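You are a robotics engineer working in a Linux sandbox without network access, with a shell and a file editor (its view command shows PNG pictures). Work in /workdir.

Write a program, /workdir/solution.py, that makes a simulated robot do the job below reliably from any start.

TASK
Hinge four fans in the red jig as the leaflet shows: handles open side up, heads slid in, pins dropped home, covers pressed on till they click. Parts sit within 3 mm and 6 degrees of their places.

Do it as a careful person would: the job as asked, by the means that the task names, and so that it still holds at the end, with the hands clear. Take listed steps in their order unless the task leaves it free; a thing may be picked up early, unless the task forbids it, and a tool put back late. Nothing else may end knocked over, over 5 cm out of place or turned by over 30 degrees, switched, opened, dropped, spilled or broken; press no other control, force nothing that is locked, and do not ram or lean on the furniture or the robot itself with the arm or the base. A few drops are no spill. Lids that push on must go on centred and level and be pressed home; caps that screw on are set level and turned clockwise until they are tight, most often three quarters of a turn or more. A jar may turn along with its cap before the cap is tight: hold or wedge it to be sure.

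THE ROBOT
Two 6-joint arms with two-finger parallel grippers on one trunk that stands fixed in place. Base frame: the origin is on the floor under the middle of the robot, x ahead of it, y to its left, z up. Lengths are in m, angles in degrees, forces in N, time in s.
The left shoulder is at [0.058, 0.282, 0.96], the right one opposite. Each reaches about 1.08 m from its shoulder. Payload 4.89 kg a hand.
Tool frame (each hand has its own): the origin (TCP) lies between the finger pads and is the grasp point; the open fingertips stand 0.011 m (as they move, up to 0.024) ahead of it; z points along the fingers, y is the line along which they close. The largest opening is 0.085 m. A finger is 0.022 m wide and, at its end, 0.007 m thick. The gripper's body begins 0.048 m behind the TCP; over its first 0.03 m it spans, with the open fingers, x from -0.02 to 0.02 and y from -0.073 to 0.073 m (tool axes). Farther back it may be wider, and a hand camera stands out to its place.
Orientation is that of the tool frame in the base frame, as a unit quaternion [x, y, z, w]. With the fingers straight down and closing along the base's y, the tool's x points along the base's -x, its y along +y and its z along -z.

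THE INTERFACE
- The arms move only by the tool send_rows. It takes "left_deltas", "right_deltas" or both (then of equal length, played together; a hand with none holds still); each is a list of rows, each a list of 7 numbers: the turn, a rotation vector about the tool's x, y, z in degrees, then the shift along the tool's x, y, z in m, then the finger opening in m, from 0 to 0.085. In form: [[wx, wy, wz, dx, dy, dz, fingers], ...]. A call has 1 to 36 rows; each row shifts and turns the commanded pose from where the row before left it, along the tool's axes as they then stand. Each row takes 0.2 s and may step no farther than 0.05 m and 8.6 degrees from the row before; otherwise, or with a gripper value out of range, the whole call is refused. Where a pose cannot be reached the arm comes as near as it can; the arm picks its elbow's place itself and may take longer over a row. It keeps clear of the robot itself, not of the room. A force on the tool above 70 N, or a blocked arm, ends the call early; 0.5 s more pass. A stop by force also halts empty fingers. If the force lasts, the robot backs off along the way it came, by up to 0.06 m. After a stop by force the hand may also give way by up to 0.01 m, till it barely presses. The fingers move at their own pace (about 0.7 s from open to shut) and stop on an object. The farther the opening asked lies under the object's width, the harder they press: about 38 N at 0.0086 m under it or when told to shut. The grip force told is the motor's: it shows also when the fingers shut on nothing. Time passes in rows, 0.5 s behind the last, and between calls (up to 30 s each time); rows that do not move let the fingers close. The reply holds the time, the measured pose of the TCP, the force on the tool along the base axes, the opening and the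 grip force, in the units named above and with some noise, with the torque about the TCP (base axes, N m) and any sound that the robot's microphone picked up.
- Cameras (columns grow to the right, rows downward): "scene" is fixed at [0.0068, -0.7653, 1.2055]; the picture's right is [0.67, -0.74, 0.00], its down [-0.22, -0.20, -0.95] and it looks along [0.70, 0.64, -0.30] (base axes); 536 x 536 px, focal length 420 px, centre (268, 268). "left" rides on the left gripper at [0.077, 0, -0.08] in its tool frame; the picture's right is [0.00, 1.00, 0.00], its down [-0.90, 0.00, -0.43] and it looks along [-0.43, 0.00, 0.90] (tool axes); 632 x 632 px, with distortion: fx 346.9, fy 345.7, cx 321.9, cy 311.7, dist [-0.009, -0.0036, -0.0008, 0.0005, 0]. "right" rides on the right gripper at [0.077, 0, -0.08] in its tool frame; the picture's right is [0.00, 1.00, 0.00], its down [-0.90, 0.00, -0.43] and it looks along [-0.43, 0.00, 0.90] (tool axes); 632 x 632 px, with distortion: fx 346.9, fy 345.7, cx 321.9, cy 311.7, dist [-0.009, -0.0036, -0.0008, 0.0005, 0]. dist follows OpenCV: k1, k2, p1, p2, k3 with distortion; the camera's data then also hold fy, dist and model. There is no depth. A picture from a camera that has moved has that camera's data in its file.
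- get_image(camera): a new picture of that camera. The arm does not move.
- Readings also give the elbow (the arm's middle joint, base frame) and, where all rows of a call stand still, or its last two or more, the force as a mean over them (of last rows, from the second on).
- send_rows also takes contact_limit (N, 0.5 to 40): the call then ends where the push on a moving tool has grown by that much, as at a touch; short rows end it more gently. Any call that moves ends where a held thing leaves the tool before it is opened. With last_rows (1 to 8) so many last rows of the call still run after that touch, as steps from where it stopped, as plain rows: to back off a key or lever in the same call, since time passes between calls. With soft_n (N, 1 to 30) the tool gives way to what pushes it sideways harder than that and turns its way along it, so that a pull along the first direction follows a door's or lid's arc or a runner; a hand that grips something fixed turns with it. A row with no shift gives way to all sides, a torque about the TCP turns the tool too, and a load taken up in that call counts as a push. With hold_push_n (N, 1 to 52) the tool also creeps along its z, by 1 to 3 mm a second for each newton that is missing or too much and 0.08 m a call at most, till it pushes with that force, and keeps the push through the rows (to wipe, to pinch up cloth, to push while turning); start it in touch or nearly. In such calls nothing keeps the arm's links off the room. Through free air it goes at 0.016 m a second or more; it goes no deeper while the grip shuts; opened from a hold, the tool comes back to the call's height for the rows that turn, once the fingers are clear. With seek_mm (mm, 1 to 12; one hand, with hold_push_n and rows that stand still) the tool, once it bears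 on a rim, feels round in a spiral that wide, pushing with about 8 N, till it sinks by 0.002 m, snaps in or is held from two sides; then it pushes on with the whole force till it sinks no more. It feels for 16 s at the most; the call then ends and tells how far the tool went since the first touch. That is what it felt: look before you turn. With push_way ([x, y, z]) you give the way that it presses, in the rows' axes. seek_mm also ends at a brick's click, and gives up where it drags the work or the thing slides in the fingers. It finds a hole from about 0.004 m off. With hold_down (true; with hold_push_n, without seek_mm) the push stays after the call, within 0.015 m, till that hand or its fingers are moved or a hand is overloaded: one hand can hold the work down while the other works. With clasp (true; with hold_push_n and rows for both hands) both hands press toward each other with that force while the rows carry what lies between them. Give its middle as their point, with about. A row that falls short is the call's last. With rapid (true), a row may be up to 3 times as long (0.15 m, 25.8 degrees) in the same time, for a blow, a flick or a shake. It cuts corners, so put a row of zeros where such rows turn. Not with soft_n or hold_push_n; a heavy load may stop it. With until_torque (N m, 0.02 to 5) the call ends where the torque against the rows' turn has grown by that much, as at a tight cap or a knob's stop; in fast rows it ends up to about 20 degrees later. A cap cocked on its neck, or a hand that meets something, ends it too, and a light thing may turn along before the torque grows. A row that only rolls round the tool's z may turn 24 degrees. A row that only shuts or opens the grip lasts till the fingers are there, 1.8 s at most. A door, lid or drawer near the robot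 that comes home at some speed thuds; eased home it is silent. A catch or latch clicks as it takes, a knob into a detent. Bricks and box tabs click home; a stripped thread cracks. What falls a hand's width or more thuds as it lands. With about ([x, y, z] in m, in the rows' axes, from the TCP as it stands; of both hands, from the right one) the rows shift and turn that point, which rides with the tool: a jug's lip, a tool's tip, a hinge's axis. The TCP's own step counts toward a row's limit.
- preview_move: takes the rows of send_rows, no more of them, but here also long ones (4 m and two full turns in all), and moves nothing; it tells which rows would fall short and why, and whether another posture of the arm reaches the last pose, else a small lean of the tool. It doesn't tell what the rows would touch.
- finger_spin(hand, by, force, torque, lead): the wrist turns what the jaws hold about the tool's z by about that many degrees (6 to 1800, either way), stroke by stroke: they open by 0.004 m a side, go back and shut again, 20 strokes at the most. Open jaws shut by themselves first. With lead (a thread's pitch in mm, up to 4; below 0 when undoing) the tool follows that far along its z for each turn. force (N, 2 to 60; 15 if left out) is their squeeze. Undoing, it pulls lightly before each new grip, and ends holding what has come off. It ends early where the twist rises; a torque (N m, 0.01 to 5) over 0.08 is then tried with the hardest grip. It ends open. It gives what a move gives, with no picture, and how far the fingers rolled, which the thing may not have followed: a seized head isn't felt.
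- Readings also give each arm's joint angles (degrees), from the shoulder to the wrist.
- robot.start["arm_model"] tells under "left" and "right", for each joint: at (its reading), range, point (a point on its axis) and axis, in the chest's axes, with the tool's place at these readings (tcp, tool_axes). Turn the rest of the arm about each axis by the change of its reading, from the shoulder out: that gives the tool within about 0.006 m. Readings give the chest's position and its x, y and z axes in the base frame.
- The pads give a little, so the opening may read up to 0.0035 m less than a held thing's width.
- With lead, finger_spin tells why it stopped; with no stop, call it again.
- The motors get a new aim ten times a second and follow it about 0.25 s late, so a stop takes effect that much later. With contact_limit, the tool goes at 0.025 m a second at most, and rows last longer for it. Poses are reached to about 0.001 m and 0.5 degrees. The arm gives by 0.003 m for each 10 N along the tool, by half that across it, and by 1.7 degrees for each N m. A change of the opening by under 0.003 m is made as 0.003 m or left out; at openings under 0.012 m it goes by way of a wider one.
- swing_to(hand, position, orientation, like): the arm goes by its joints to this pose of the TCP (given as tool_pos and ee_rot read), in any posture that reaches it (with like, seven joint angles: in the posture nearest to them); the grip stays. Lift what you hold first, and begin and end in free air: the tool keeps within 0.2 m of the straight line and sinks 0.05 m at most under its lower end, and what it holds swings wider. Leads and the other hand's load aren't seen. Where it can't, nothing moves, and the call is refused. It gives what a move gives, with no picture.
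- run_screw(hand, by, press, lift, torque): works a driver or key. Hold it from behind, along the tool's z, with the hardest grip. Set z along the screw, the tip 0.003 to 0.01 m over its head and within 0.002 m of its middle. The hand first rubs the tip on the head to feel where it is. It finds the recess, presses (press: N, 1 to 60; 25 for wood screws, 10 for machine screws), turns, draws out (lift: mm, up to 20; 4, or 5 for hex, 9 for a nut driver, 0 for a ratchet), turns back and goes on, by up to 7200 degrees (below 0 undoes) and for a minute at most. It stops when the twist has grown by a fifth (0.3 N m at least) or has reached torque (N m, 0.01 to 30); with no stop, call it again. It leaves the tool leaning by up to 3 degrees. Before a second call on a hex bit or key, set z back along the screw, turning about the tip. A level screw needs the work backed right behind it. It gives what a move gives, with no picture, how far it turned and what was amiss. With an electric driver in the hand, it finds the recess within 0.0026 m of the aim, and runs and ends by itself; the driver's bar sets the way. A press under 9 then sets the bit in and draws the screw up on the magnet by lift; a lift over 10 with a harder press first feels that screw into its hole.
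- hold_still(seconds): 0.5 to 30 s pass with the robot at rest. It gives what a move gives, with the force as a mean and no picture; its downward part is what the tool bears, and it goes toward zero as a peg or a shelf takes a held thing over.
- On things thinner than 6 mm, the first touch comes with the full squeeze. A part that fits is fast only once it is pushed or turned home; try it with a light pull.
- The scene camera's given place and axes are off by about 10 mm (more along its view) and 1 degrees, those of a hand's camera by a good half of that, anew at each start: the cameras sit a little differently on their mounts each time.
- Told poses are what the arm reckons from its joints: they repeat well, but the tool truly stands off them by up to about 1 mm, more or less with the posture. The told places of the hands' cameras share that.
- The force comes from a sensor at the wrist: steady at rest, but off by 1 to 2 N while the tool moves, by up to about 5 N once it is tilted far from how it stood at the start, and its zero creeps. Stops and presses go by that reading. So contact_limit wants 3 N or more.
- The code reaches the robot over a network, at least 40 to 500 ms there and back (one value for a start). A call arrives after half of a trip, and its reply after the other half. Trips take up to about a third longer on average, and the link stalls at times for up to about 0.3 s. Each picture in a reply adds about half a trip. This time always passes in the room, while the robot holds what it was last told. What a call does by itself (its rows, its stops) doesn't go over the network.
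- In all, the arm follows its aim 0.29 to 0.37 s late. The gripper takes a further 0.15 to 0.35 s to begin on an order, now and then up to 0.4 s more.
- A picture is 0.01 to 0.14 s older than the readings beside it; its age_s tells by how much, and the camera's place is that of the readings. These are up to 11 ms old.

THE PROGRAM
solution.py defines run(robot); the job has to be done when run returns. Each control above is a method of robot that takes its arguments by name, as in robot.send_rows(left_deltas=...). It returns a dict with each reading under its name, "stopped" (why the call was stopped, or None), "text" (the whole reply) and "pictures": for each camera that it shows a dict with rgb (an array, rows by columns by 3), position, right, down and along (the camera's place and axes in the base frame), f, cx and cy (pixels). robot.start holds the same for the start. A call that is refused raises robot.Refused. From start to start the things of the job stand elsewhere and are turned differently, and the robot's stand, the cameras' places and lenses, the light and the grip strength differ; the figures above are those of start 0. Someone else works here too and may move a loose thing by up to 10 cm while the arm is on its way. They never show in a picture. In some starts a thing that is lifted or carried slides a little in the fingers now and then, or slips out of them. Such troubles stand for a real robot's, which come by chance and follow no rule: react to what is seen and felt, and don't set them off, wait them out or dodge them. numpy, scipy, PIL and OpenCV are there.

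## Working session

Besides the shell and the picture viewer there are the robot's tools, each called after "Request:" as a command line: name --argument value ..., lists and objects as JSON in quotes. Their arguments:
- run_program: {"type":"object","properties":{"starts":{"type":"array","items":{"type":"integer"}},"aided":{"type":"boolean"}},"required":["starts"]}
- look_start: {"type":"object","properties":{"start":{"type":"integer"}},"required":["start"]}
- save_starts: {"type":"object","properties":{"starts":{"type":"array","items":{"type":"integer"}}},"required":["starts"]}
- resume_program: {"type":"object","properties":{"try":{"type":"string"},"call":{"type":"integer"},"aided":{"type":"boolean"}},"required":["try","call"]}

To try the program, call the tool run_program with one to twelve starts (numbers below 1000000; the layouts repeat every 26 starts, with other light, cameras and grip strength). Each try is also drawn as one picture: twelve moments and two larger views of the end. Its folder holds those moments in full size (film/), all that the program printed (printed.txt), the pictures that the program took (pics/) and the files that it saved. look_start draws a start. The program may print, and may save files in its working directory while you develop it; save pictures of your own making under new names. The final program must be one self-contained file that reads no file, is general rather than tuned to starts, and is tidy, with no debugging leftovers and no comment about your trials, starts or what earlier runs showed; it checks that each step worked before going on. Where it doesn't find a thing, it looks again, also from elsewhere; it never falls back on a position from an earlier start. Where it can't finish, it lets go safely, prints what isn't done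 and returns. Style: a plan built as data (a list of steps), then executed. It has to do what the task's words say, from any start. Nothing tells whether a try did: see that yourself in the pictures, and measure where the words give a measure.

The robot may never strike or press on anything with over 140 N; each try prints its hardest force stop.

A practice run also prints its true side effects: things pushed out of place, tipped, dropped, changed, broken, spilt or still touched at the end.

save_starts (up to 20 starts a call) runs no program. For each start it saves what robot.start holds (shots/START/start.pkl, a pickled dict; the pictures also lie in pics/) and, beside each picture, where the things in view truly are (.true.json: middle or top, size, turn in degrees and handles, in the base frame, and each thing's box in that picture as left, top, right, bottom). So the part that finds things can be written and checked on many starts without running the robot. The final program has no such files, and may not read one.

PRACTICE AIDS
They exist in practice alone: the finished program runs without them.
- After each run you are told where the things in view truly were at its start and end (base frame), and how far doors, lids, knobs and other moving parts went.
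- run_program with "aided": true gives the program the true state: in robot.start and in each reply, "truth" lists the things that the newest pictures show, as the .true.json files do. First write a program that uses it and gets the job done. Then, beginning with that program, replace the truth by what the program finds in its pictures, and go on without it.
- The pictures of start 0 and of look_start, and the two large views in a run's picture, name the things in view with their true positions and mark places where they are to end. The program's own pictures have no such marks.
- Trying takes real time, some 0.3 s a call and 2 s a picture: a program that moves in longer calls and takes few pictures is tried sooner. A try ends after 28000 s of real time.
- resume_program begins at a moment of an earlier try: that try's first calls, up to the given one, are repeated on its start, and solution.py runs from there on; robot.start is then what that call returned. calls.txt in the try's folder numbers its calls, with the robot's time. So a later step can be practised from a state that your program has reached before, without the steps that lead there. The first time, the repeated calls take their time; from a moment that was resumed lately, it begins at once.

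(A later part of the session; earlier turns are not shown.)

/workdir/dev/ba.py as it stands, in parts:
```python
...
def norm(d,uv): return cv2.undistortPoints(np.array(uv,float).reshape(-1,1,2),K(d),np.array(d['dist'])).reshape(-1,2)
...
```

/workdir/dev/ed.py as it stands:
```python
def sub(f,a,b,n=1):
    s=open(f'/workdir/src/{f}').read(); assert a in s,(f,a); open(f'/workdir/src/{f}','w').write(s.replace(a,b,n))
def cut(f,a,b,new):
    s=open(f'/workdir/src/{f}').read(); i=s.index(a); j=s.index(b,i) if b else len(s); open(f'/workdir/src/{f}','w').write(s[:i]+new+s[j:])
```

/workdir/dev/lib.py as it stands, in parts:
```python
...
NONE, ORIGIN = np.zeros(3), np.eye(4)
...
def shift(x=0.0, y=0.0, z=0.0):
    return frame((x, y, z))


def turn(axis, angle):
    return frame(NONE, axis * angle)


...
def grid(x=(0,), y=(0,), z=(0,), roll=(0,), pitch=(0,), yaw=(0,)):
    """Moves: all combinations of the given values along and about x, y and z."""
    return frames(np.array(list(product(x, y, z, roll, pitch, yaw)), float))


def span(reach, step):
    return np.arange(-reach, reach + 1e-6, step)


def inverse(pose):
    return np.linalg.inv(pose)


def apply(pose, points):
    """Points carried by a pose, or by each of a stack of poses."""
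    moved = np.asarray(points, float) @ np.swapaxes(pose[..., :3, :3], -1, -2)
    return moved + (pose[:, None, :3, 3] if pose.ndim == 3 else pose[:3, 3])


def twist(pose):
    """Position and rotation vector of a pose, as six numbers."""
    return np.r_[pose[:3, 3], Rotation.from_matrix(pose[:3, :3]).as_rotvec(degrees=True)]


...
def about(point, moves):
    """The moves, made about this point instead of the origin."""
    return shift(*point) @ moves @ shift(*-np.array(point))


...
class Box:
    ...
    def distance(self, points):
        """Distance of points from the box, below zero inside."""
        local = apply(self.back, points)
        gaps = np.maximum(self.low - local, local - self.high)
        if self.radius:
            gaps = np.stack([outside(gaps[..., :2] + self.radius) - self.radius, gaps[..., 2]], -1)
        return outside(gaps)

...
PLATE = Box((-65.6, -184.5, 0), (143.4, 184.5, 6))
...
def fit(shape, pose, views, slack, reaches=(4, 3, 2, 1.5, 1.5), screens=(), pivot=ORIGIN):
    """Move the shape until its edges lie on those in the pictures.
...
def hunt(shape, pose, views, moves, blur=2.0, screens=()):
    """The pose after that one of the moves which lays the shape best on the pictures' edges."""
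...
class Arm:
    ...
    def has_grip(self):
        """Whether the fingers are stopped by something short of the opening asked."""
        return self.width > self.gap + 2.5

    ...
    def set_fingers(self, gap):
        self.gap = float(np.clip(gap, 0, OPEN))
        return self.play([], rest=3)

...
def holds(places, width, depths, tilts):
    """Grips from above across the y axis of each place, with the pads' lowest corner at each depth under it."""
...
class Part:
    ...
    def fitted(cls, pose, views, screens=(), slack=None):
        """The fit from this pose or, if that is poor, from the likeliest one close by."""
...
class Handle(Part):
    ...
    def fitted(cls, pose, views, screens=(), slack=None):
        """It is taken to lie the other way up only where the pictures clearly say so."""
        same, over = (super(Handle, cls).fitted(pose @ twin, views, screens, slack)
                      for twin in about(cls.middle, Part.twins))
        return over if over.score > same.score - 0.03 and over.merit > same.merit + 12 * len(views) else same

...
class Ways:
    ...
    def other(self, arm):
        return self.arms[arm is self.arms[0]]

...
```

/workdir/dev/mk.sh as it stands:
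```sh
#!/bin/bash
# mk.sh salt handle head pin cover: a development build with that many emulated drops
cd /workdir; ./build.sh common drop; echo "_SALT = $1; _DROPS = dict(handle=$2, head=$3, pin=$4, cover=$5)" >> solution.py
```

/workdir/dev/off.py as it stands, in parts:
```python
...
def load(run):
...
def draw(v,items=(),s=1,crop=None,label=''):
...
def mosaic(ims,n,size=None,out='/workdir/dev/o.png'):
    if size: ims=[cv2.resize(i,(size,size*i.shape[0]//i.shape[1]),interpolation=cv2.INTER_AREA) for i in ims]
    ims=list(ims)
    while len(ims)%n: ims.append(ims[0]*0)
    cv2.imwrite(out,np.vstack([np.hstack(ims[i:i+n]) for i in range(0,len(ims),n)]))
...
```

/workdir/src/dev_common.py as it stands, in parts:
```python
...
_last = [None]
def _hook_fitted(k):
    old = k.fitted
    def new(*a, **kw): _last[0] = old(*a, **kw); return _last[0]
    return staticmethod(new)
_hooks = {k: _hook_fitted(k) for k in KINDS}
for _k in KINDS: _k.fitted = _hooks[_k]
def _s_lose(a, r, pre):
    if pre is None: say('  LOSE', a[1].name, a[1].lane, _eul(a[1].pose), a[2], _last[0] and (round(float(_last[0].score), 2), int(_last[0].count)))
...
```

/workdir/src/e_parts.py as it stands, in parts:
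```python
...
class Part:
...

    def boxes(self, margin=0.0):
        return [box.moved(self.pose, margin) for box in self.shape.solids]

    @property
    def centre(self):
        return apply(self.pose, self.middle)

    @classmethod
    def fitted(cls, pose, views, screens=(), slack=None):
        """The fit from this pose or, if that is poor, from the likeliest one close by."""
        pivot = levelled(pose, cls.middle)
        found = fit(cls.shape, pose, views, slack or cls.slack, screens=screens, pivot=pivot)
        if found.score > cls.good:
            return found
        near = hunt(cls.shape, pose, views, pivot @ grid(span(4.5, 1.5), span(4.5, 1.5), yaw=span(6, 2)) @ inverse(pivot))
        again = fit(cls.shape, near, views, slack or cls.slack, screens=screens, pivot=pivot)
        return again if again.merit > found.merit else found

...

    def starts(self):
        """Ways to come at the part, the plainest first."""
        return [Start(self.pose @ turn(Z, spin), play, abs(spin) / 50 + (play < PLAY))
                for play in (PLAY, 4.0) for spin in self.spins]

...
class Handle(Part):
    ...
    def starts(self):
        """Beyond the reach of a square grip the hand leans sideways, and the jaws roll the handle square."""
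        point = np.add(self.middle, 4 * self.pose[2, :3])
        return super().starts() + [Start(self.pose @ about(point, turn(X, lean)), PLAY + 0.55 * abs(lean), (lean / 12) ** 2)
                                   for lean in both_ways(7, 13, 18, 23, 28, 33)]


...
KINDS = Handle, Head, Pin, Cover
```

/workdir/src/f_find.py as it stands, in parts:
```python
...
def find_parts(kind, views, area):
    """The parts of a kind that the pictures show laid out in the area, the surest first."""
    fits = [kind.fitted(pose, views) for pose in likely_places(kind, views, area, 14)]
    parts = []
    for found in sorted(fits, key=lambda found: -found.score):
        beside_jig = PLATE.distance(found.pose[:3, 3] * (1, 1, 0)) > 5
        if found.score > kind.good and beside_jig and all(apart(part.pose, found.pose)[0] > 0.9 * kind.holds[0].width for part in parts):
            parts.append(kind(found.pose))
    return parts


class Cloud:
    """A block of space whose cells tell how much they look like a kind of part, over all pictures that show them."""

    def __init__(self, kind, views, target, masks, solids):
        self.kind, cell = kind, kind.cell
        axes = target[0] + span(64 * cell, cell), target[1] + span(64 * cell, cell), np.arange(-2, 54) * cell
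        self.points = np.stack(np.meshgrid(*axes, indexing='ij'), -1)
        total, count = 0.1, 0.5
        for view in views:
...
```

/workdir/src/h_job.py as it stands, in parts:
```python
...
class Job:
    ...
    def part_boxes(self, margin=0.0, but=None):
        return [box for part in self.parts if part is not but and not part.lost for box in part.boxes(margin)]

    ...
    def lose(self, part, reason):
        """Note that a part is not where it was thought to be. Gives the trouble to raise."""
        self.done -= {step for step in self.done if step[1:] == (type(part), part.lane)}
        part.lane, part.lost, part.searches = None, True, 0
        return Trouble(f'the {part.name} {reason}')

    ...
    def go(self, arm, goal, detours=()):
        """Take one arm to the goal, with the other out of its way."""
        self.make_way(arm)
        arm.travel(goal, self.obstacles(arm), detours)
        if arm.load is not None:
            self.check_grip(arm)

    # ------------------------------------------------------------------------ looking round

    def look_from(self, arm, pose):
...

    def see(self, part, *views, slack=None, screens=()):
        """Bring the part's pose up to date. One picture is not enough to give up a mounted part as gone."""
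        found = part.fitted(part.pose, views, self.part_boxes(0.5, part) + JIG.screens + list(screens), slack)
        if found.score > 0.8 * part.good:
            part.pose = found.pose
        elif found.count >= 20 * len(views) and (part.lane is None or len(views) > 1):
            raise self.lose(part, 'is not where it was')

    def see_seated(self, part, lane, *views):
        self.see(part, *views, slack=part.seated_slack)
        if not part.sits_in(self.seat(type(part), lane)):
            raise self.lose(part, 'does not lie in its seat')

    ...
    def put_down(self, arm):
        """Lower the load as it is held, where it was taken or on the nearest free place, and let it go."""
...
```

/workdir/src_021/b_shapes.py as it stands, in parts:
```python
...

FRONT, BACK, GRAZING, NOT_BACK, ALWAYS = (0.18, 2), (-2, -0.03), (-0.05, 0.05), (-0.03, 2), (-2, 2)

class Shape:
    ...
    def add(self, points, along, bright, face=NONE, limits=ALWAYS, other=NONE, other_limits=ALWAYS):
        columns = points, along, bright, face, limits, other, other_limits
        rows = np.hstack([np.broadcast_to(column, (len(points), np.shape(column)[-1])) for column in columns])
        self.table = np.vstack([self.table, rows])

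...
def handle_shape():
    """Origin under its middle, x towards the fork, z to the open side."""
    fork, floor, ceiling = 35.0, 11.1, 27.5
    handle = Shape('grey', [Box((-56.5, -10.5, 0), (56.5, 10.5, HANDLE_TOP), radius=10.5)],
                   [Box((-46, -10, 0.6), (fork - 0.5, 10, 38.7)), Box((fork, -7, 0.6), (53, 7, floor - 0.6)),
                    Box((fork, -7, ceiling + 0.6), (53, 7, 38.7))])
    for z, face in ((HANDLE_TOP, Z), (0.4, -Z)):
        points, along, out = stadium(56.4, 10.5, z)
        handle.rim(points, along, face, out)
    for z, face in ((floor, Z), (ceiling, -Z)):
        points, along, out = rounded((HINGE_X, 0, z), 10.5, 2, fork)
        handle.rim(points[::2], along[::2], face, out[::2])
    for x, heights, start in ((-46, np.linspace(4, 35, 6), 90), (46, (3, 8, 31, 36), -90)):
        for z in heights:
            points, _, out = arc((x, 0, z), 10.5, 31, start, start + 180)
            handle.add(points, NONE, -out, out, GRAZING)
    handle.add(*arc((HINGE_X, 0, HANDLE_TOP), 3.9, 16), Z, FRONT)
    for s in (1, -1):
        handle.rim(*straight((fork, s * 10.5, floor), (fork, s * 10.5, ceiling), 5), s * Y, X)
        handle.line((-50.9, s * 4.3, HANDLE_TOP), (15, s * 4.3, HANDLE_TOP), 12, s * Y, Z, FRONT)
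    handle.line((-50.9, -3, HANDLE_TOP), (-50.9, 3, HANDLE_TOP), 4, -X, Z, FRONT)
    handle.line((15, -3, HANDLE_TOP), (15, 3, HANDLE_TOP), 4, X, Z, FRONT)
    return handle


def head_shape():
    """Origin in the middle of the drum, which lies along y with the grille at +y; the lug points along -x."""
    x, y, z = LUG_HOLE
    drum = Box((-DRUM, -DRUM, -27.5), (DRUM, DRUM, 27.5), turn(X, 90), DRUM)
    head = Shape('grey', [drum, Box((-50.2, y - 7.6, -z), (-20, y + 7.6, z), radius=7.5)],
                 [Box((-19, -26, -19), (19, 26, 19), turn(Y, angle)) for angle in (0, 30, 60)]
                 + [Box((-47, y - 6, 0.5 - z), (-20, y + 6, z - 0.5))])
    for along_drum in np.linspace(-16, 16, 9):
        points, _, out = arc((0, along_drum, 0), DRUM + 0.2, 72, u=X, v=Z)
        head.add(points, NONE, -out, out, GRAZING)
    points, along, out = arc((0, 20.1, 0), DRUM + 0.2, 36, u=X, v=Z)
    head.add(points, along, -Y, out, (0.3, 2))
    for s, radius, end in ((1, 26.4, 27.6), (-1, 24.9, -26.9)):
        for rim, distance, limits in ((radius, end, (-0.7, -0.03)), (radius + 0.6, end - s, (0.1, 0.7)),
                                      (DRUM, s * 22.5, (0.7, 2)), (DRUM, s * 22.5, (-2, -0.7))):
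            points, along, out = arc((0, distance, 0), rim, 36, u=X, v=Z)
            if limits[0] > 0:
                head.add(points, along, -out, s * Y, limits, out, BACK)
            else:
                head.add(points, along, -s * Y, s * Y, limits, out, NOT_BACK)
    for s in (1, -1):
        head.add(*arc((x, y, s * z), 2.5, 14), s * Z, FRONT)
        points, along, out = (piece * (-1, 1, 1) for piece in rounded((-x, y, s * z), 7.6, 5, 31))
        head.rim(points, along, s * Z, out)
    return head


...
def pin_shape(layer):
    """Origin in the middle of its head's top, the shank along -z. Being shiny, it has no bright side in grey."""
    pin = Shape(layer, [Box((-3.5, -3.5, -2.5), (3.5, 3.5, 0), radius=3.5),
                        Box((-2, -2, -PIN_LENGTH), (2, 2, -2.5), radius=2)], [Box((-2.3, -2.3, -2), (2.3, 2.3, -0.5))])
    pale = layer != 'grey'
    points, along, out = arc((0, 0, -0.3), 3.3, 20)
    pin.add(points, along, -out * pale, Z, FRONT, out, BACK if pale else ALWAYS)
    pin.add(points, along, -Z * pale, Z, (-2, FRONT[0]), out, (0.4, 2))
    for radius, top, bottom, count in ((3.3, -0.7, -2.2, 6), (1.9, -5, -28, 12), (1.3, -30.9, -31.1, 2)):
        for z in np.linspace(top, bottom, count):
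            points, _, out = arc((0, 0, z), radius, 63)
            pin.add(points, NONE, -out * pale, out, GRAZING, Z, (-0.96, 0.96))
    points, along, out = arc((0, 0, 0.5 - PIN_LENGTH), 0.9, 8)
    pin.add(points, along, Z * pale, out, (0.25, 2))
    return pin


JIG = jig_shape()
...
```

```bash
cd /workdir; cat > dev/lg.sh <<'E'
#!/bin/bash
# lg.sh run from to: the log between two calls
awk -F'[][ ]' -v a=$2 -v b=$3 '$2>=a && $2<=b' /workdir/runs/$1/out.txt | sed 's/  */ /g; s/^\[\([0-9]*\) [0-9]*\]/\1/; s/stopped in row [0-9]* ([a-z]* hand): //; s/np.float64//g' | grep -v "not ready\|lies in the lane" | cut -c1-${W:-150} | head -${N:-40}
E
chmod +x dev/lg.sh; dev/lg.sh 024_start3 78 93; echo; N=26 dev/lg.sh 024_start3 352 385; echo; N=14 dev/lg.sh 024_start3 428 445; echo; N=12 dev/lg.sh 024_start3 491 510; echo; N=22 dev/lg.sh 024_start7 155 190
```

```text
78 FOUND handle v27-31 [ 56. 313. 15.] [ 72.2 334.5 38.7 -0. -0.1 32.7]
78 grip handle right cost 1.6 at [ 72.2 334.5 38.7 -0. -0.1 32.7] start 0.0 10.0 hold 58 0.0 lean 24
83 see handle v32 [ 71.7 334.2 38.4 -0. 0. 32.6] d [-0.55 0.06 -0.33 -0.01 0.11 -0.04] sc 0.99 127
88 load handle v33 d [ 0.33 -0.51 0.06 0.01 -0.02 -0.03] sc [0.89, 0.89] w 20.9
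92 TROUBLE the handle is not to be seen in the fingers
92 PUT_DOWN

352 FOUND head v111-115 [200. 0. 15.] [ 114. 24.4 41. -106.5 1.2 4.7]
352 grip head right cost 23.3 at [ 114. 24.4 41. -106.5 1.2 4.7] start 0.0 10.0 hold 168 0.0 lean 17
354 see head v116 [ 113.6 24.3 41. -106.5 2.1 3.4] d [-0.44 0.02 0.01 0.01 1.03 1.21] sc 0.91 116
359 load head v117 d [ 0.48 -0.32 -0.26 -0.65 -0.06 -1.21] sc [0.84, 0.85] w 56.8
359 END ('meeting', (18.8)) [-20. 220. 165. -55.1 39.4 -24.1]
359 HAND_OVER
361 load head v118 d [ 0.19 0.28 -0.1 0.54 -0.21 -0.01] sc [0.77, 0.76] w 56.8
361 grip head left cost 3.0 at [-20.1 219.5 164.2 -54.5 39.3 -24. ] start 0.0 10.0 hold 61 0.1 lean 40
363 see head v119 [-20.3 220.6 163.7 -54.2 39.5 -23.7] d [-0.18 1.16 0.33 0.06 -0.1 0.32] sc 0.9 87
369 load head v120 d [ 0.24 -0.38 -0.37 0.21 0.95 -0.13] sc [0.79, 0.79] w 55.2
372 load head v121 d [ 0.01 -0.02 0.03 -0.28 -0.46 -0.01] sc [0.89, 0.89] w 55.2
372 see handle v121 [ -0.2 133.5 14.7 -0.1 -0. 1.9] d [-0.1 -1.44 -0.01 0.06 0. 2.06] sc 0.61 31
373 ease left -0.04 [-0.55 0. -0.14] F [-0.1 -1.3 -0.2]
374 ease left 0.38 [-0.5 -1.39 0.35] F [ 0.3 -3.8 0.1]
375 left STOP touch at [ 91.34 130.76 48.3 ] F [-1.2 -3.6 0.2] w 55.2
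375 ease left 19.1 [19. -1.98 0.64] F [-1.2 -3.6 0.2]
380 load head v122 d [-0. -0.07 0.08 -0.16 -0.25 -0.03] sc [0.91, 0.91] w 55.2
380 see handle v122 [ -0.2 133.5 14.7 -0.1 -0. 1.9] d [-0. -0. 0. 0. 0. -0.] sc 0.57 30
381 ease left -0.05 [-0.35 0.07 -0.07] F [ 0.2 -0.7 0.4]
382 ease left 0.7 [-0.23 -1.73 0.71] F [ 1.2 -4.1 1.3]
383 left STOP touch at [ 87.44 130.55 47.9 ] F [-1.2 -4.5 0.5] w 55.2
383 ease left 15.14 [15.01 -2.01 0.23] F [-1.2 -4.5 0.5]

428 FOUND head v127-131 [113. 240. 15.] [113.3 239.8 28.2 -0.2 0.1 -0.1]
428 grip head right cost 1.1 at [113.3 239.8 28.2 -0.2 0.1 -0.1] start 0.0 10.0 hold 72 0.0 lean 18
433 see head v132 [112.9 239.6 27.9 -0.1 0.2 -0.1] d [-0.4 -0.16 -0.36 0.08 0.11 0.02] sc 0.85 98
438 load head v133 d [ 0.32 0.1 0.15 0.27 -0.01 0.11] sc [0.85, 0.85] w 54.7
440 load head v134 d [ 0.05 0.02 0.04 0.18 -0.09 -0.01] sc [0.87, 0.87] w 54.7
440 see handle v134 [ -0.8 133.7 14.5 -0.1 -0. 2.4] d [ 0.21 -0.15 -0.06 0.03 0.02 0.07] sc 0.77 52
441 ease left -0.31 [-0.1 -0.09 -0.31] F [0.7 0.5 0.2]
442 right STOP touch at [105.65 132.95 61.2 ] F [0.6 0.6 1.4] w 54.7
442 ease left 9.79 [ 0.1 -0.01 9.79] F [0.6 0.6 1.4]

491 FOUND head v140-144 [ 86. 240. 15.] [ 86.3 240.2 28.2 0.1 0.1 2.1]
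491 grip head right cost 0.9 at [ 86.3 240.2 28.2 0.1 0.1 2.1] start 0.0 10.0 hold 76 0.0 lean 9
497 see head v145 [ 85.9 240.3 27.8 0.1 0.1 2.1] d [-0.43 0.12 -0.35 0.01 0.02 -0.01] sc 0.92 95
502 load head v146 d [ 0.45 -0.34 0.17 0.45 0.01 0.2 ] sc [0.9, 0.9] w 54.7
504 load head v147 d [ 0. -0.03 -0.01 -0.04 0. -0.04] sc [0.9, 0.9] w 54.7
504 see handle v147 [ -0.7 135.3 14.7 -0.2 -0. 0.2] d [-0.19 -0.04 -0.04 -0. -0.01 -0. ] sc 0.83 52
505 ease left -0.29 [-0. -0.53 -0.3 ] F [0.5 0.6 0.1]
506 ease left 0.22 [ 0.2 -0.45 0.2 ] F [ 0.6 1.4 -0.3]
507 right STOP touch at [ 83.95 131.42 52.19] F [ 1.8 1.5 -0.9] w 54.7
507 ease left 2.61 [ 2.6 -0.28 0.11] F [ 1.8 1.5 -0.9]
510 see handle v148 [ -0.7 135.4 14.5 -0.2 0. 0.1] d [ 0.03 0.11 -0.17 -0.01 0.07 -0.11] sc 0.93 67
510 see head v148 [ 87.7 130.9 33.8 -0.1 -0. -0.3] d [-0.13 -0.23 -0.25 0.1 -0. -0.53] sc 0.92 59

155 FOUND handle v49-53 [ -0. 157. 15.] [ -7.8 210.1 14.2 -91.5 4.7 74.6]
155 grip handle left cost 18.4 at [ -7.8 210.1 14.2 -91.5 4.7 74.6] start 0.0 10.0 hold 137 0.7 lean 5
160 see handle v54 [ -7.4 209.7 14.6 -91.5 4.7 74.6] d [-0.29 -0.38 -0.41 0.02 -0.03 -0.01] sc 0.94 66
165 load handle v55 d [ 0.13 0.34 -0.47 0.37 0.14 -0.05] sc [0.9, 0.9] w 39.1
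165 END ('meeting', (17.0)) [ -26.1 232.9 151.5 -46.6 0.7 -154. ]
165 HAND_OVER
167 load handle v56 d [ 0.03 0.07 0.05 -0.15 -0.05 -0.02] sc [0.78, 0.78] w 39.1
167 grip handle right cost 1.5 at [ -26.5 232.5 151.1 -46.7 0.7 -154.1] start 0.0 10.0 hold 98 0.6 lean 47
169 see handle v57 [ -25.2 231.7 151.5 -46.2 1.5 -154.9] d [-0.83 0.63 1.24 0.5 1.14 0.07] sc 0.78 236
175 load handle v58 d [-0.74 1.92 -0.56 3.57 -0.26 0.04] sc [0.84, 0.85] w 20.7
179 load handle v59 d [ 0.14 0.29 -0.25 0.22 -0.23 0. ] sc [0.85, 0.85] w 20.7
180 ease left 0.52 [-0.59 -0.05 0.49] F [ 0.3 0.3 -0.1]
181 right STOP touch at [22.86 45.22 70.86] F [0.8 0.5 0.5] w 20.7
181 ease left 13.29 [-0.36 -0.35 13.28] F [0.8 0.5 0.5]
185 load handle v60 d [-0.01 -0.01 -0.04 -0.02 0.06 0. ] sc [0.86, 0.86] w 20.7
186 ease left -0.2 [-0.34 0.53 -0.18] F [ 0.8 0.6 -0.1]
187 right STOP touch at [23.36 46.52 70.76] F [0.7 0.6 0.7] w 20.7
187 ease left 12.91 [ 0.39 0.63 12.91] F [0.7 0.6 0.7]
```

```bash
cd /workdir/dev; cat > t.py <<'E'
from off import *
V=load('024_start7'); W=load('024_start3')
ims=[]
for v in (V[57],V[58],V[59],W[32],W[33],W[34]):
    fs=[f for f in v.fits if f[0]=='handle']; f=max(fs,key=lambda f:f[2])
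    ims.append(draw(v,[(Handle.shape,f[1])],s=2,crop=420,label=f'{f[2]:.2f}'))
mosaic(ims,3,520)
E
python3 t.py
```

```text
(no output)
```

View /workdir/dev/o.png

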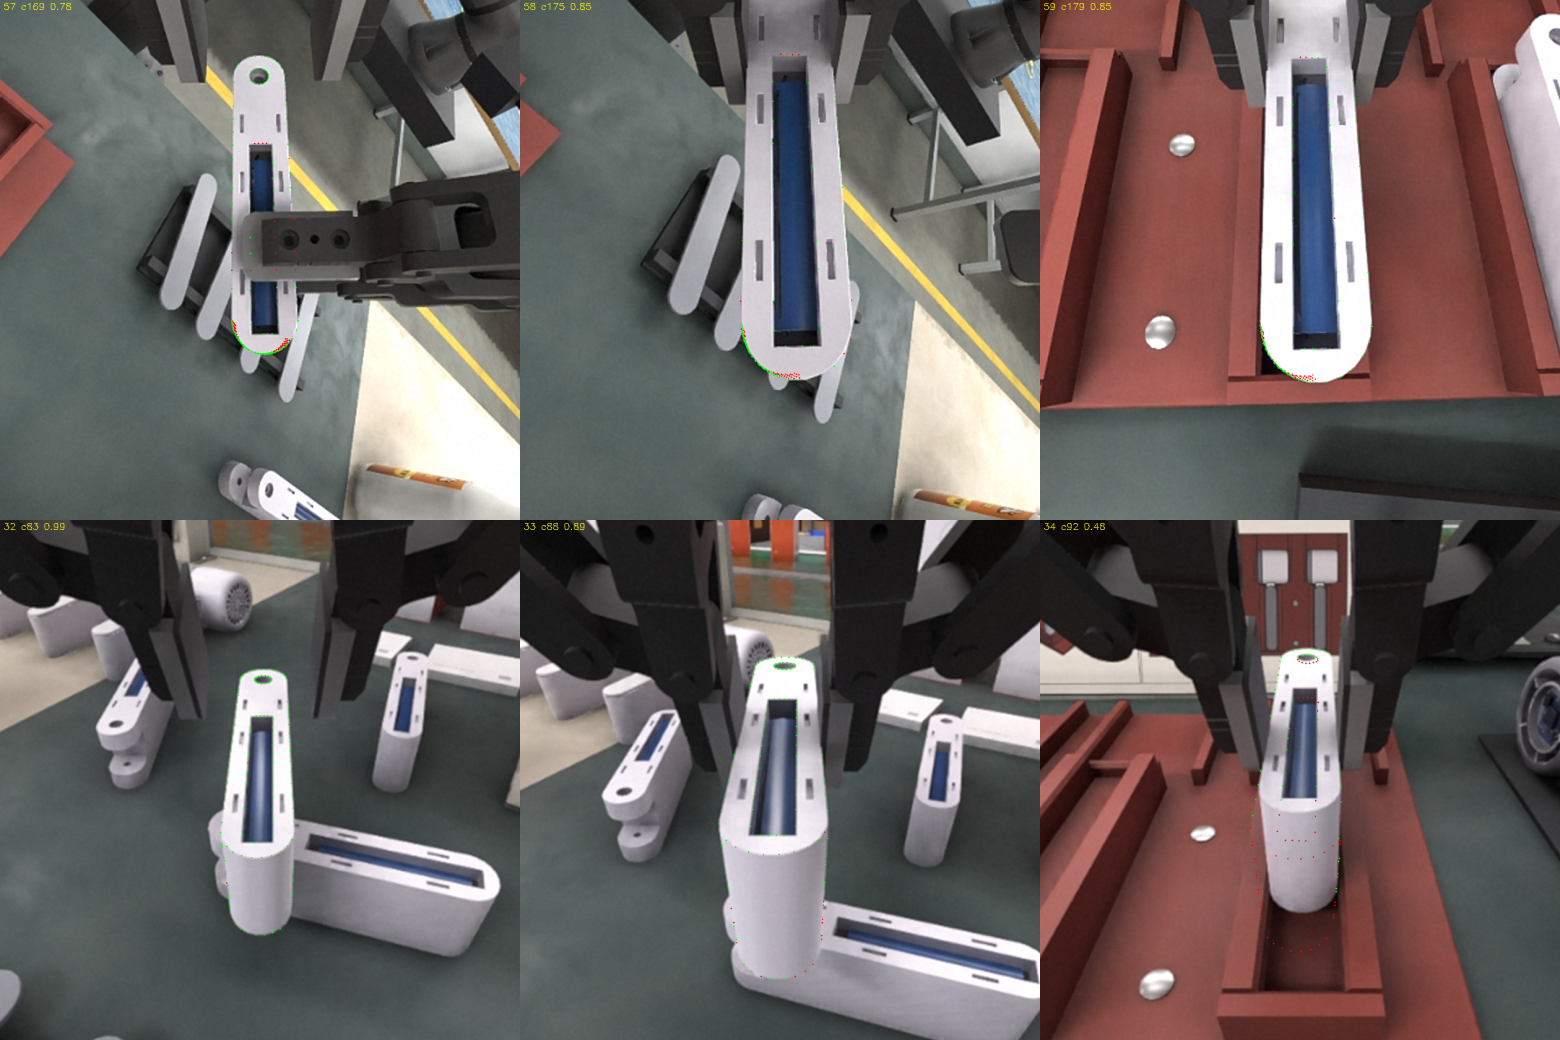

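```bash
cd /workdir/dev; cat > t.py <<'E'
from ed import *
sub('b_shapes.py',"FRONT, BACK, GRAZING, NOT_BACK, ALWAYS = (0.18, 2), (-2, -0.03), (-0.05, 0.05), (-0.03, 2), (-2, 2)",
"FRONT, BACK, NOT_BACK, ALWAYS = (0.18, 2), (-2, -0.03), (-0.03, 2), (-2, 2)\nGRAZING, NOT_END_ON = (-0.05, 0.05), (-0.96, 0.96)")
sub('b_shapes.py',"handle.add(points, NONE, -out, out, GRAZING)","handle.add(points, NONE, -out, out, GRAZING, Z, NOT_END_ON)")
sub('b_shapes.py',"head.add(points, NONE, -out, out, GRAZING)","head.add(points, NONE, -out, out, GRAZING, Y, NOT_END_ON)")
sub('b_shapes.py',"GRAZING, Z, (-0.96, 0.96))","GRAZING, Z, NOT_END_ON)")
cut('h_job.py','    def see(self, part','    def see_seated','''    def see(self, part, *views, slack=None, screens=()):
        """Bring the part's pose up to date. A doubtful picture alone changes nothing about a mounted part."""
        found = part.fitted(part.pose, views, self.part_boxes(0.5, part) + JIG.screens + list(screens), slack)
        if part.lane is not None and len(views) == 1 and found.score < part.good:
            return
        if found.score > 0.8 * part.good:
            part.pose = found.pose
        elif found.count >= 20 * len(views):
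            raise self.lose(part, 'is not where it was')

''')
sub('h_job.py','''            if arm.load is not None:
                if arm.has_grip():
                    self.put_down(arm)
''','''            if arm.load is not None:
                arm.set_fingers(arm.gap)
                if arm.has_grip():
                    self.put_down(arm)
''')
E
python3 t.py; ./mk.sh 3 0.5 0.5 0.75 0.75; cat > t.py <<'E'
from off import *
V=load('024_start7'); W=load('024_start3')
v=V[58]; f=[f for f in v.fits if f[0]=='handle'][0][1]
pose=v.tool@inverse(Handle.holds[98].pose)
g=fit(Handle.shape,pose,[v],[3,.5,4,1.5,5,1],(5,3,2,1.5,1.5),pivot=Handle.holds[98].pose@shift(z=16)@inverse(Handle.holds[98].pose@shift(z=16))@shift(*apply(Handle.holds[98].pose,(0,0,16))))
print(twist(inverse(pose)@f),twist(inverse(pose)@g.pose),g.score,g.count)
v=W[34]; pose=v.tool@inverse(Handle.holds[58].pose)
h=hunt(Handle.shape,pose,[v],about(apply(Handle.holds[58].pose,(0,0,16)),grid(span(24,2),z=np.arange(-30,6,2),pitch=span(30,3))))
g=fit(Handle.shape,h,[v],[3,.5,4,1.5,5,1]); print(twist(inverse(pose)@g.pose),g.score)
E
python3 t.py; ./lg.sh 024_start3 83 92
```

```text
2064 solution.py
[-0.81  2.18 -0.08  3.66 -0.2  -0.06] [-0.19 -0.05 -0.9   0.34 -1.15 -0.04] 1.0 91
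[ 25.04  -0.19 -12.39   0.08  -1.04   0.05] 1.0
83 see handle v32 [ 71.7 334.2 38.4 -0. 0. 32.6] d [-0.55 0.06 -0.33 -0.01 0.11 -0.04] sc 0.99 127
88 load handle v33 d [ 0.33 -0.51 0.06 0.01 -0.02 -0.03] sc [0.89, 0.89] w 20.9
92 TROUBLE the handle is not to be seen in the fingers
92 PUT_DOWN
```

```bash
cd /workdir; grep "survey handle" runs/024_start3/out.txt | tail -1; N=60 W=130 dev/lg.sh 024_start3 52 141 | grep -v "ease\|load\|STOP"
```

```text
[52 112] survey handle [(73, 296, -1, 106), (106, 386, 0, 6), (212, 319, 0, 15), (213, 319, 39, 15)]
52 survey handle [(73, 296, -1, 106), (106, 386, 0, 6), (212, 319, 0, 15), (213, 319, 39, 15)]
52 STEP mount handle -135.0
52 grip handle right cost 4.0 at [106.2 386.3 -0.4 0.1 -0.1 6.1] start 0.0 10.0 hold 60 0.0 lean 33
57 see handle v25 [105.3 386.1 -0.9 0. 0. 6.1] d [-0.93 -0.15 -0.45 -0.03 0.07 0.02] sc 1.0 122
63 EMULATED DROP handle
64 TROUBLE the right arm was held up: the held thing left the tool
64 LOSE handle None [ 54.3 310.9 61. -0.2 8.1 44.6] was let go (1.0, 122)
66 STEP mount handle -135.0
66 SEARCH handle [ 54.3 310.9 61. -0.2 8.1 44.6] from v 27
78 FOUND handle v27-31 [ 56. 313. 15.] [ 72.2 334.5 38.7 -0. -0.1 32.7]
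78 grip handle right cost 1.6 at [ 72.2 334.5 38.7 -0. -0.1 32.7] start 0.0 10.0 hold 58 0.0 lean 24
83 see handle v32 [ 71.7 334.2 38.4 -0. 0. 32.6] d [-0.55 0.06 -0.33 -0.01 0.11 -0.04] sc 0.99 127
92 TROUBLE the handle is not to be seen in the fingers
92 PUT_DOWN
94 LOSE handle None [ 7.5 -199.7 13.5 0.2 -0.2 0.1] was let go (0.99, 127)
96 STEP mount handle -135.0
96 SEARCH handle [ 7.5 -199.7 13.5 0.2 -0.2 0.1] from v 35
106 FOUND handle v35-39 [ 7. -200. 15.] [ 30.9 -199.1 0. -0.1 0.1 0. ]
106 grip handle right cost 0.6 at [ 30.9 -199.1 0. -0.1 0.1 0. ] start 0.0 10.0 hold 54 0.0 lean 0
108 see handle v40 [ 30.7 -199.3 0.4 -0. 0.1 -0. ] d [-0.14 -0.18 0.33 0.02 0.02 -0.06] sc 0.98 148
120 see handle v43 [ -0.4 -134.9 15.3 0.1 0. -0. ] d [-0.41 0.44 0.38 0.03 0.05 -0.04] sc 0.99 147
120 STEP mount handle -45.0
120 grip handle right cost 7.6 at [212.2 319.2 -0.2 0. -0.1 15.1] start 1.2 17.15 hold 16 0.7 lean 35
123 see handle v44 [212.2 319.2 -0.2 0. -0.1 15.1] d [-0. 0. 0. 0. 0. 0.] sc 0.0 0
128 LOSE handle None [212.2 319.2 -0.2 0. -0.1 15.1] did not come between the fingers (0.0, 0)
128 TROUBLE the handle did not come between the fingers
128 STEP mount handle -45.0
128 SEARCH handle [212.2 319.2 -0.2 0. -0.1 15.1] from v 45
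140 LOSE handle None [212.3 319.1 -0.3 -0.1 -0.1 15. ] is not where it was (0.01, 398)
140 FOUND handle v45-49 [212. 319. 15.] [202.2 397.9 0.2 -0.1 -0. 43.2]
140 FOUND handle v45-49 [212. 319. 15.] [ 125.4 466.8 0.1 -0.1 0.1 -147.5]
140 grip handle left cost 12.1 at [ 125.4 466.8 0.1 -0.1 0.1 -147.5] start 0.0 10.0 hold 93 0.6 lean 33
```

```bash
cd /workdir/dev; cat > t.py <<'E'
from ed import *
cut('e_parts.py','''    @classmethod
    def fitted(cls, pose, views, screens=(), slack=None):
        """It is taken''','    def starts(self):\n        """Beyond','''    def refitted(self, views, screens, slack):
        """One that is astray is taken to lie the other way up where the pictures clearly say so."""
        same = super().refitted(views, screens, slack)
        if not self.astray:
            return same
        over = self.fitted(self.pose @ about(self.middle, turn(X, 180)), views, screens, slack)
        return over if over.score > same.score - 0.03 and over.merit > same.merit + 12 * len(views) else same

''')
sub('e_parts.py','''    @classmethod
    def stands(cls, parts):
        """Boxes''','''    def refitted(self, views, screens, slack):
        return self.fitted(self.pose, views, screens, slack)

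    @classmethod
    def stands(cls, parts):
        """Boxes''')
sub('h_job.py',"part.fitted(part.pose, views, self.part_boxes","part.refitted(views, self.part_boxes")
cut('f_find.py',"    parts = []\n    for found in sorted(fits","class Cloud",'''    parts = []
    for found in sorted(fits, key=lambda found: -found.score):
        part = kind(found.pose)
        is_new = all(np.linalg.norm(part.centre - other.centre) > 0.9 * kind.holds[0].width for other in parts)
        if found.score > kind.good and is_new and PLATE.distance(part.centre * (1, 1, 0)) > 5:
            parts.append(part)
    return parts


''')
cut('dev_common.py','def _hook_fitted','def _s_lose','''def _hook_fitted(k):
    old = k.refitted
    def new(*a, **kw): _last[0] = old(*a, **kw); return _last[0]
    return new
_hooks = {k: _hook_fitted(k) for k in KINDS}
for _k in KINDS: _k.refitted = _hooks[_k]
''')
E
python3 t.py; ./mk.sh 3 0.5 0.5 0.75 0.75
```

```text
2069 solution.py
```

Request:
run_program --starts '[1,9,10,11]'

```text
start 1: the program ran to its end; ended at 2252 s after 799 calls; force stops 0; side effects: none; picture: runs/025_start1/film.png
truly, at the start (base frame, m): open fan handle middle [0.911, 0.05, 0.779], turned 0.0 degrees; loose fan head middle [0.819, -0.448, 0.792], turned 12.0 degrees; hinge pin middle [0.689, -0.178, 0.78], turned -100.0 degrees; open fan handle middle [0.877, 0.112, 0.779], turned 29.0 degrees; loose fan head middle [0.941, -0.422, 0.792], turned 12.0 degrees; hinge pin middle [0.682, -0.217, 0.78], turned -100.0 degrees; open fan handle middle [1.063, 0.175, 0.779], turned -111.0 degrees; loose fan head middle [0.838, -0.536, 0.792], turned 12.0 degrees; hinge pin middle [0.675, -0.257, 0.78], turned -100.0 degrees; open fan handle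 middle [0.926, 0.266, 0.779], turned -121.0 degrees; loose fan head middle [0.96, -0.51, 0.792], turned 12.0 degrees; hinge pin middle [0.668, -0.296, 0.78], turned -100.0 degrees; grey handle cover middle [0.733, 0.069, 0.774], turned 1.0 degrees; grey handle cover middle [0.732, 0.12, 0.774], turned 1.0 degrees; grey handle cover middle [0.731, 0.171, 0.774], turned 1.0 degrees; grey handle cover middle [0.731, 0.222, 0.774], turned 0.0 degrees
truly, at the end (base frame, m): open fan handle middle [0.809, -0.215, 0.794], turned 0.0 degrees; loose fan head middle [0.886, -0.13, 0.794], turned 1.0 degrees; open fan handle middle [0.808, -0.305, 0.794], turned 0.0 degrees; loose fan head middle [0.886, -0.04, 0.794], turned 1.0 degrees; open fan handle middle [0.809, -0.035, 0.794], turned 0.0 degrees; loose fan head middle [0.885, -0.309, 0.794], turned 0.0 degrees; open fan handle middle [0.809, -0.125, 0.794], turned 0.0 degrees; loose fan head middle [0.886, -0.22, 0.794], turned -1.0 degrees; grey handle cover middle [0.809, -0.215, 0.814], turned 0.0 degrees; grey handle cover middle [0.809, -0.125, 0.814], turned 0.0 degrees; grey handle cover middle [0.809, -0.035, 0.814], turned 0.0 degrees; grey handle cover middle [0.731, 0.222, 0.774], turned 0.0 degrees; spray bottle middle [0.82, 0.45, 0.895], turned -90.0 degrees
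truly, parts that move: kitchen scale tare button slides from 0 (shut) to 2 (open) mm: -0 at the start, -0 to -0 on the way, -0 at the end; spray bottle trigger turns from 0 (shut) to 20 (open) degrees: -0 at the start, -0 to -0 on the way, -0 at the end
Not done: mount Pin -135.0 - no loose pin is within reach
Not done: press_home Pin -135.0 - no pin lies in the lane
Not done: mount Cover -135.0 - the lane is not ready for it
Not done: press_home Cover -135.0 - the lane is not ready for it

start 9: the program ran to its end; ended at 1943 s after 696 calls; force stops 0; side effects: none; picture: runs/025_start9/film.png
truly, at the start (base frame, m): open fan handle middle [0.888, -0.051, 0.779], turned 4.0 degrees; loose fan head middle [0.749, -0.517, 0.792], turned -3.0 degrees; hinge pin middle [0.69, -0.226, 0.78], turned -90.0 degrees; open fan handle middle [0.86, 0.011, 0.779], turned 5.0 degrees; loose fan head middle [0.874, -0.524, 0.792], turned -3.0 degrees; hinge pin middle [0.691, -0.266, 0.78], turned -90.0 degrees; open fan handle middle [0.893, 0.078, 0.779], turned -170.0 degrees; loose fan head middle [0.744, -0.607, 0.792], turned -3.0 degrees; hinge pin middle [0.691, -0.306, 0.78], turned -90.0 degrees; open fan handle middle [0.947, 0.19, 0.779], turned -58.0 degrees; loose fan head middle [0.869, -0.614, 0.792], turned -3.0 degrees; hinge pin middle [0.691, -0.346, 0.78], turned -90.0 degrees; grey handle cover middle [0.711, -0.024, 0.774], turned -4.0 degrees; grey handle cover middle [0.715, 0.027, 0.774], turned -4.0 degrees; grey handle cover middle [0.718, 0.078, 0.774], turned -4.0 degrees; grey handle cover middle [0.722, 0.129, 0.774], turned -5.0 degrees
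truly, at the end (base frame, m): open fan handle middle [0.808, -0.405, 0.794], turned 0.0 degrees; loose fan head middle [0.886, -0.229, 0.794], turned 0.0 degrees; hinge pin middle [0.86, -0.041, 0.763], turned -134.0 degrees; open fan handle middle [0.808, -0.315, 0.794], turned 0.0 degrees; loose fan head middle [0.886, -0.139, 0.794], turned 0.0 degrees; open fan handle middle [0.809, -0.225, 0.794], turned 0.0 degrees; loose fan head middle [0.885, -0.41, 0.794], turned 0.0 degrees; hinge pin middle [0.719, -0.306, 0.772], turned -86.0 degrees; open fan handle middle [0.809, -0.135, 0.794], turned 0.0 degrees; loose fan head middle [0.885, -0.32, 0.794], turned 0.0 degrees; grey handle cover middle [0.809, -0.225, 0.814], turned 0.0 degrees; grey handle cover middle [0.809, -0.135, 0.814], turned 0.0 degrees; grey handle cover middle [0.718, 0.078, 0.774], turned -4.0 degrees; grey handle cover middle [0.722, 0.129, 0.774], turned -5.0 degrees; pin block middle [0.691, -0.286, 0.769], turned -90.0 degrees; spray bottle middle [0.82, 0.35, 0.895], turned -90.0 degrees
truly, parts that move: kitchen scale tare button slides from 0 (shut) to 2 (open) mm: -0 at the start, -0 to -0 on the way, -0 at the end; spray bottle trigger turns from 0 (shut) to 20 (open) degrees: -0 at the start, -0 to -0 on the way, -0 at the end
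Not done: mount Pin -45.0 - the pin did not come between the fingers
Not done: press_home Pin -45.0 - no pin lies in the lane
Not done: mount Pin -135.0 - no loose pin is within reach
Not done: press_home Pin -135.0 - no pin lies in the lane
Not done: mount Cover -135.0 - the lane is not ready for it
Not done: press_home Cover -135.0 - the lane is not ready for it
Not done: mount Cover -45.0 - the lane is not ready for it
Not done: press_home Cover -45.0 - the lane is not ready for it

start 10: the program ran to its end; ended at 2965 s after 1094 calls; force stops 0; side effects: none; picture: runs/025_start10/film.png
truly, at the start (base frame, m): open fan handle middle [0.873, 0.058, 0.779], turned -10.0 degrees; loose fan head middle [0.811, -0.439, 0.792], turned 7.0 degrees; hinge pin middle [0.683, -0.139, 0.78], turned -82.0 degrees; open fan handle middle [0.919, 0.107, 0.779], turned 2.0 degrees; loose fan head middle [0.935, -0.424, 0.792], turned 7.0 degrees; hinge pin middle [0.688, -0.178, 0.78], turned -82.0 degrees; open fan handle middle [1.0, 0.179, 0.779], turned 35.0 degrees; loose fan head middle [0.822, -0.529, 0.792], turned 7.0 degrees; hinge pin middle [0.693, -0.218, 0.78], turned -82.0 degrees; open fan handle middle [0.877, 0.271, 0.779], turned 152.0 degrees; loose fan head middle [0.946, -0.514, 0.792], turned 7.0 degrees; hinge pin middle [0.699, -0.258, 0.78], turned -82.0 degrees; grey handle cover middle [0.73, 0.059, 0.774], turned 1.0 degrees; grey handle cover middle [0.729, 0.11, 0.774], turned 2.0 degrees; grey handle cover middle [0.728, 0.161, 0.774], turned 2.0 degrees; grey handle cover middle [0.727, 0.212, 0.774], turned 0.0 degrees
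truly, at the end (base frame, m): open fan handle middle [0.809, -0.305, 0.794], turned 0.0 degrees; loose fan head middle [0.824, -0.168, 0.802], turned 21.0 degrees; open fan handle middle [0.809, -0.215, 0.794], turned 0.0 degrees; loose fan head middle [0.892, -0.012, 0.804], turned -1.0 degrees; open fan handle middle [0.752, -0.168, 0.79], turned -9.0 degrees; loose fan head middle [0.886, -0.31, 0.794], turned -1.0 degrees; open fan handle middle [0.814, -0.01, 0.798], turned -1.0 degrees; loose fan head middle [0.886, -0.22, 0.794], turned 1.0 degrees; grey handle cover middle [0.809, -0.305, 0.814], turned 0.0 degrees; grey handle cover middle [0.809, -0.215, 0.814], turned 1.0 degrees; grey handle cover middle [0.75, -0.184, 0.8], turned -9.0 degrees; grey handle cover middle [0.805, -0.092, 0.776], turned -4.0 degrees; spray bottle middle [0.82, 0.45, 0.895], turned -90.0 degrees
truly, parts that move: kitchen scale tare button slides from 0 (shut) to 2 (open) mm: -0 at the start, -0 to -0 on the way, -0 at the end; spray bottle trigger turns from 0 (shut) to 20 (open) degrees: -0 at the start, -0 to -0 on the way, -0 at the end; carton flap turns from 0 (shut) to 150 (open) degrees: 100 at the start, 100 to 100 on the way, 100 at the end
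Not done: mount Cover 135.0 - the cover had to be drawn into the open
Not done: press_home Cover 135.0 - no cover lies in the lane

start 11: the program ran to its end; ended at 2780 s after 993 calls; force stops 0; side effects: none; picture: runs/025_start11/film.png
truly, at the start (base frame, m): open fan handle middle [0.906, 0.105, 0.779], turned 1.0 degrees; loose fan head middle [0.737, -0.364, 0.792], turned -12.0 degrees; hinge pin middle [0.705, -0.068, 0.78], turned -91.0 degrees; open fan handle middle [0.967, 0.192, 0.779], turned 19.0 degrees; loose fan head middle [0.859, -0.39, 0.792], turned -12.0 degrees; hinge pin middle [0.704, -0.108, 0.78], turned -91.0 degrees; open fan handle middle [1.025, 0.329, 0.779], turned -141.0 degrees; loose fan head middle [0.718, -0.452, 0.792], turned -12.0 degrees; hinge pin middle [0.704, -0.148, 0.78], turned -91.0 degrees; open fan handle middle [0.859, 0.315, 0.779], turned 126.0 degrees; loose fan head middle [0.84, -0.478, 0.792], turned -12.0 degrees; hinge pin middle [0.703, -0.188, 0.78], turned -91.0 degrees; grey handle cover middle [0.736, 0.102, 0.774], turned 2.0 degrees; grey handle cover middle [0.734, 0.153, 0.774], turned 3.0 degrees; grey handle cover middle [0.732, 0.204, 0.774], turned 3.0 degrees; grey handle cover middle [0.73, 0.255, 0.774], turned 1.0 degrees
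truly, at the end (base frame, m): open fan handle middle [0.809, -0.255, 0.794], turned 0.0 degrees; loose fan head middle [0.886, -0.08, 0.794], turned -1.0 degrees; hinge pin middle [0.855, 0.015, 0.797], turned -97.0 degrees; open fan handle middle [0.809, -0.165, 0.794], turned -1.0 degrees; loose fan head middle [0.887, 0.01, 0.794], turned -1.0 degrees; open fan handle middle [0.809, 0.015, 0.794], turned 0.0 degrees; loose fan head middle [0.886, -0.26, 0.794], turned -1.0 degrees; open fan handle middle [0.809, -0.075, 0.794], turned 0.0 degrees; loose fan head middle [0.887, -0.17, 0.794], turned 1.0 degrees; grey handle cover middle [0.792, -0.037, 0.77], turned -176.0 degrees; grey handle cover middle [0.809, -0.255, 0.814], turned -1.0 degrees; grey handle cover middle [0.809, -0.165, 0.814], turned -1.0 degrees; grey handle cover middle [0.814, -0.017, 0.769], turned -2.0 degrees; spray bottle trigger middle [0.82, 0.536, 0.985], turned to -0.0 degrees (shut 0.0, open 20.0); spray bottle middle [0.82, 0.5, 0.895], turned -90.0 degrees
truly, parts that move: kitchen scale tare button slides from 0 (shut) to 2 (open) mm: -0 at the start, -0 to -0 on the way, -0 at the end; spray bottle trigger turns from 0 (shut) to 20 (open) degrees: -0 at the start, -0 to -0 on the way, -0 at the end
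Not done: mount Cover 45.0 - the cover had to be drawn into the open
Not done: press_home Cover 45.0 - no cover lies in the lane
Not done: mount Cover 135.0 - no loose cover is within reach
Not done: press_home Cover 135.0 - no cover lies in the lane
```

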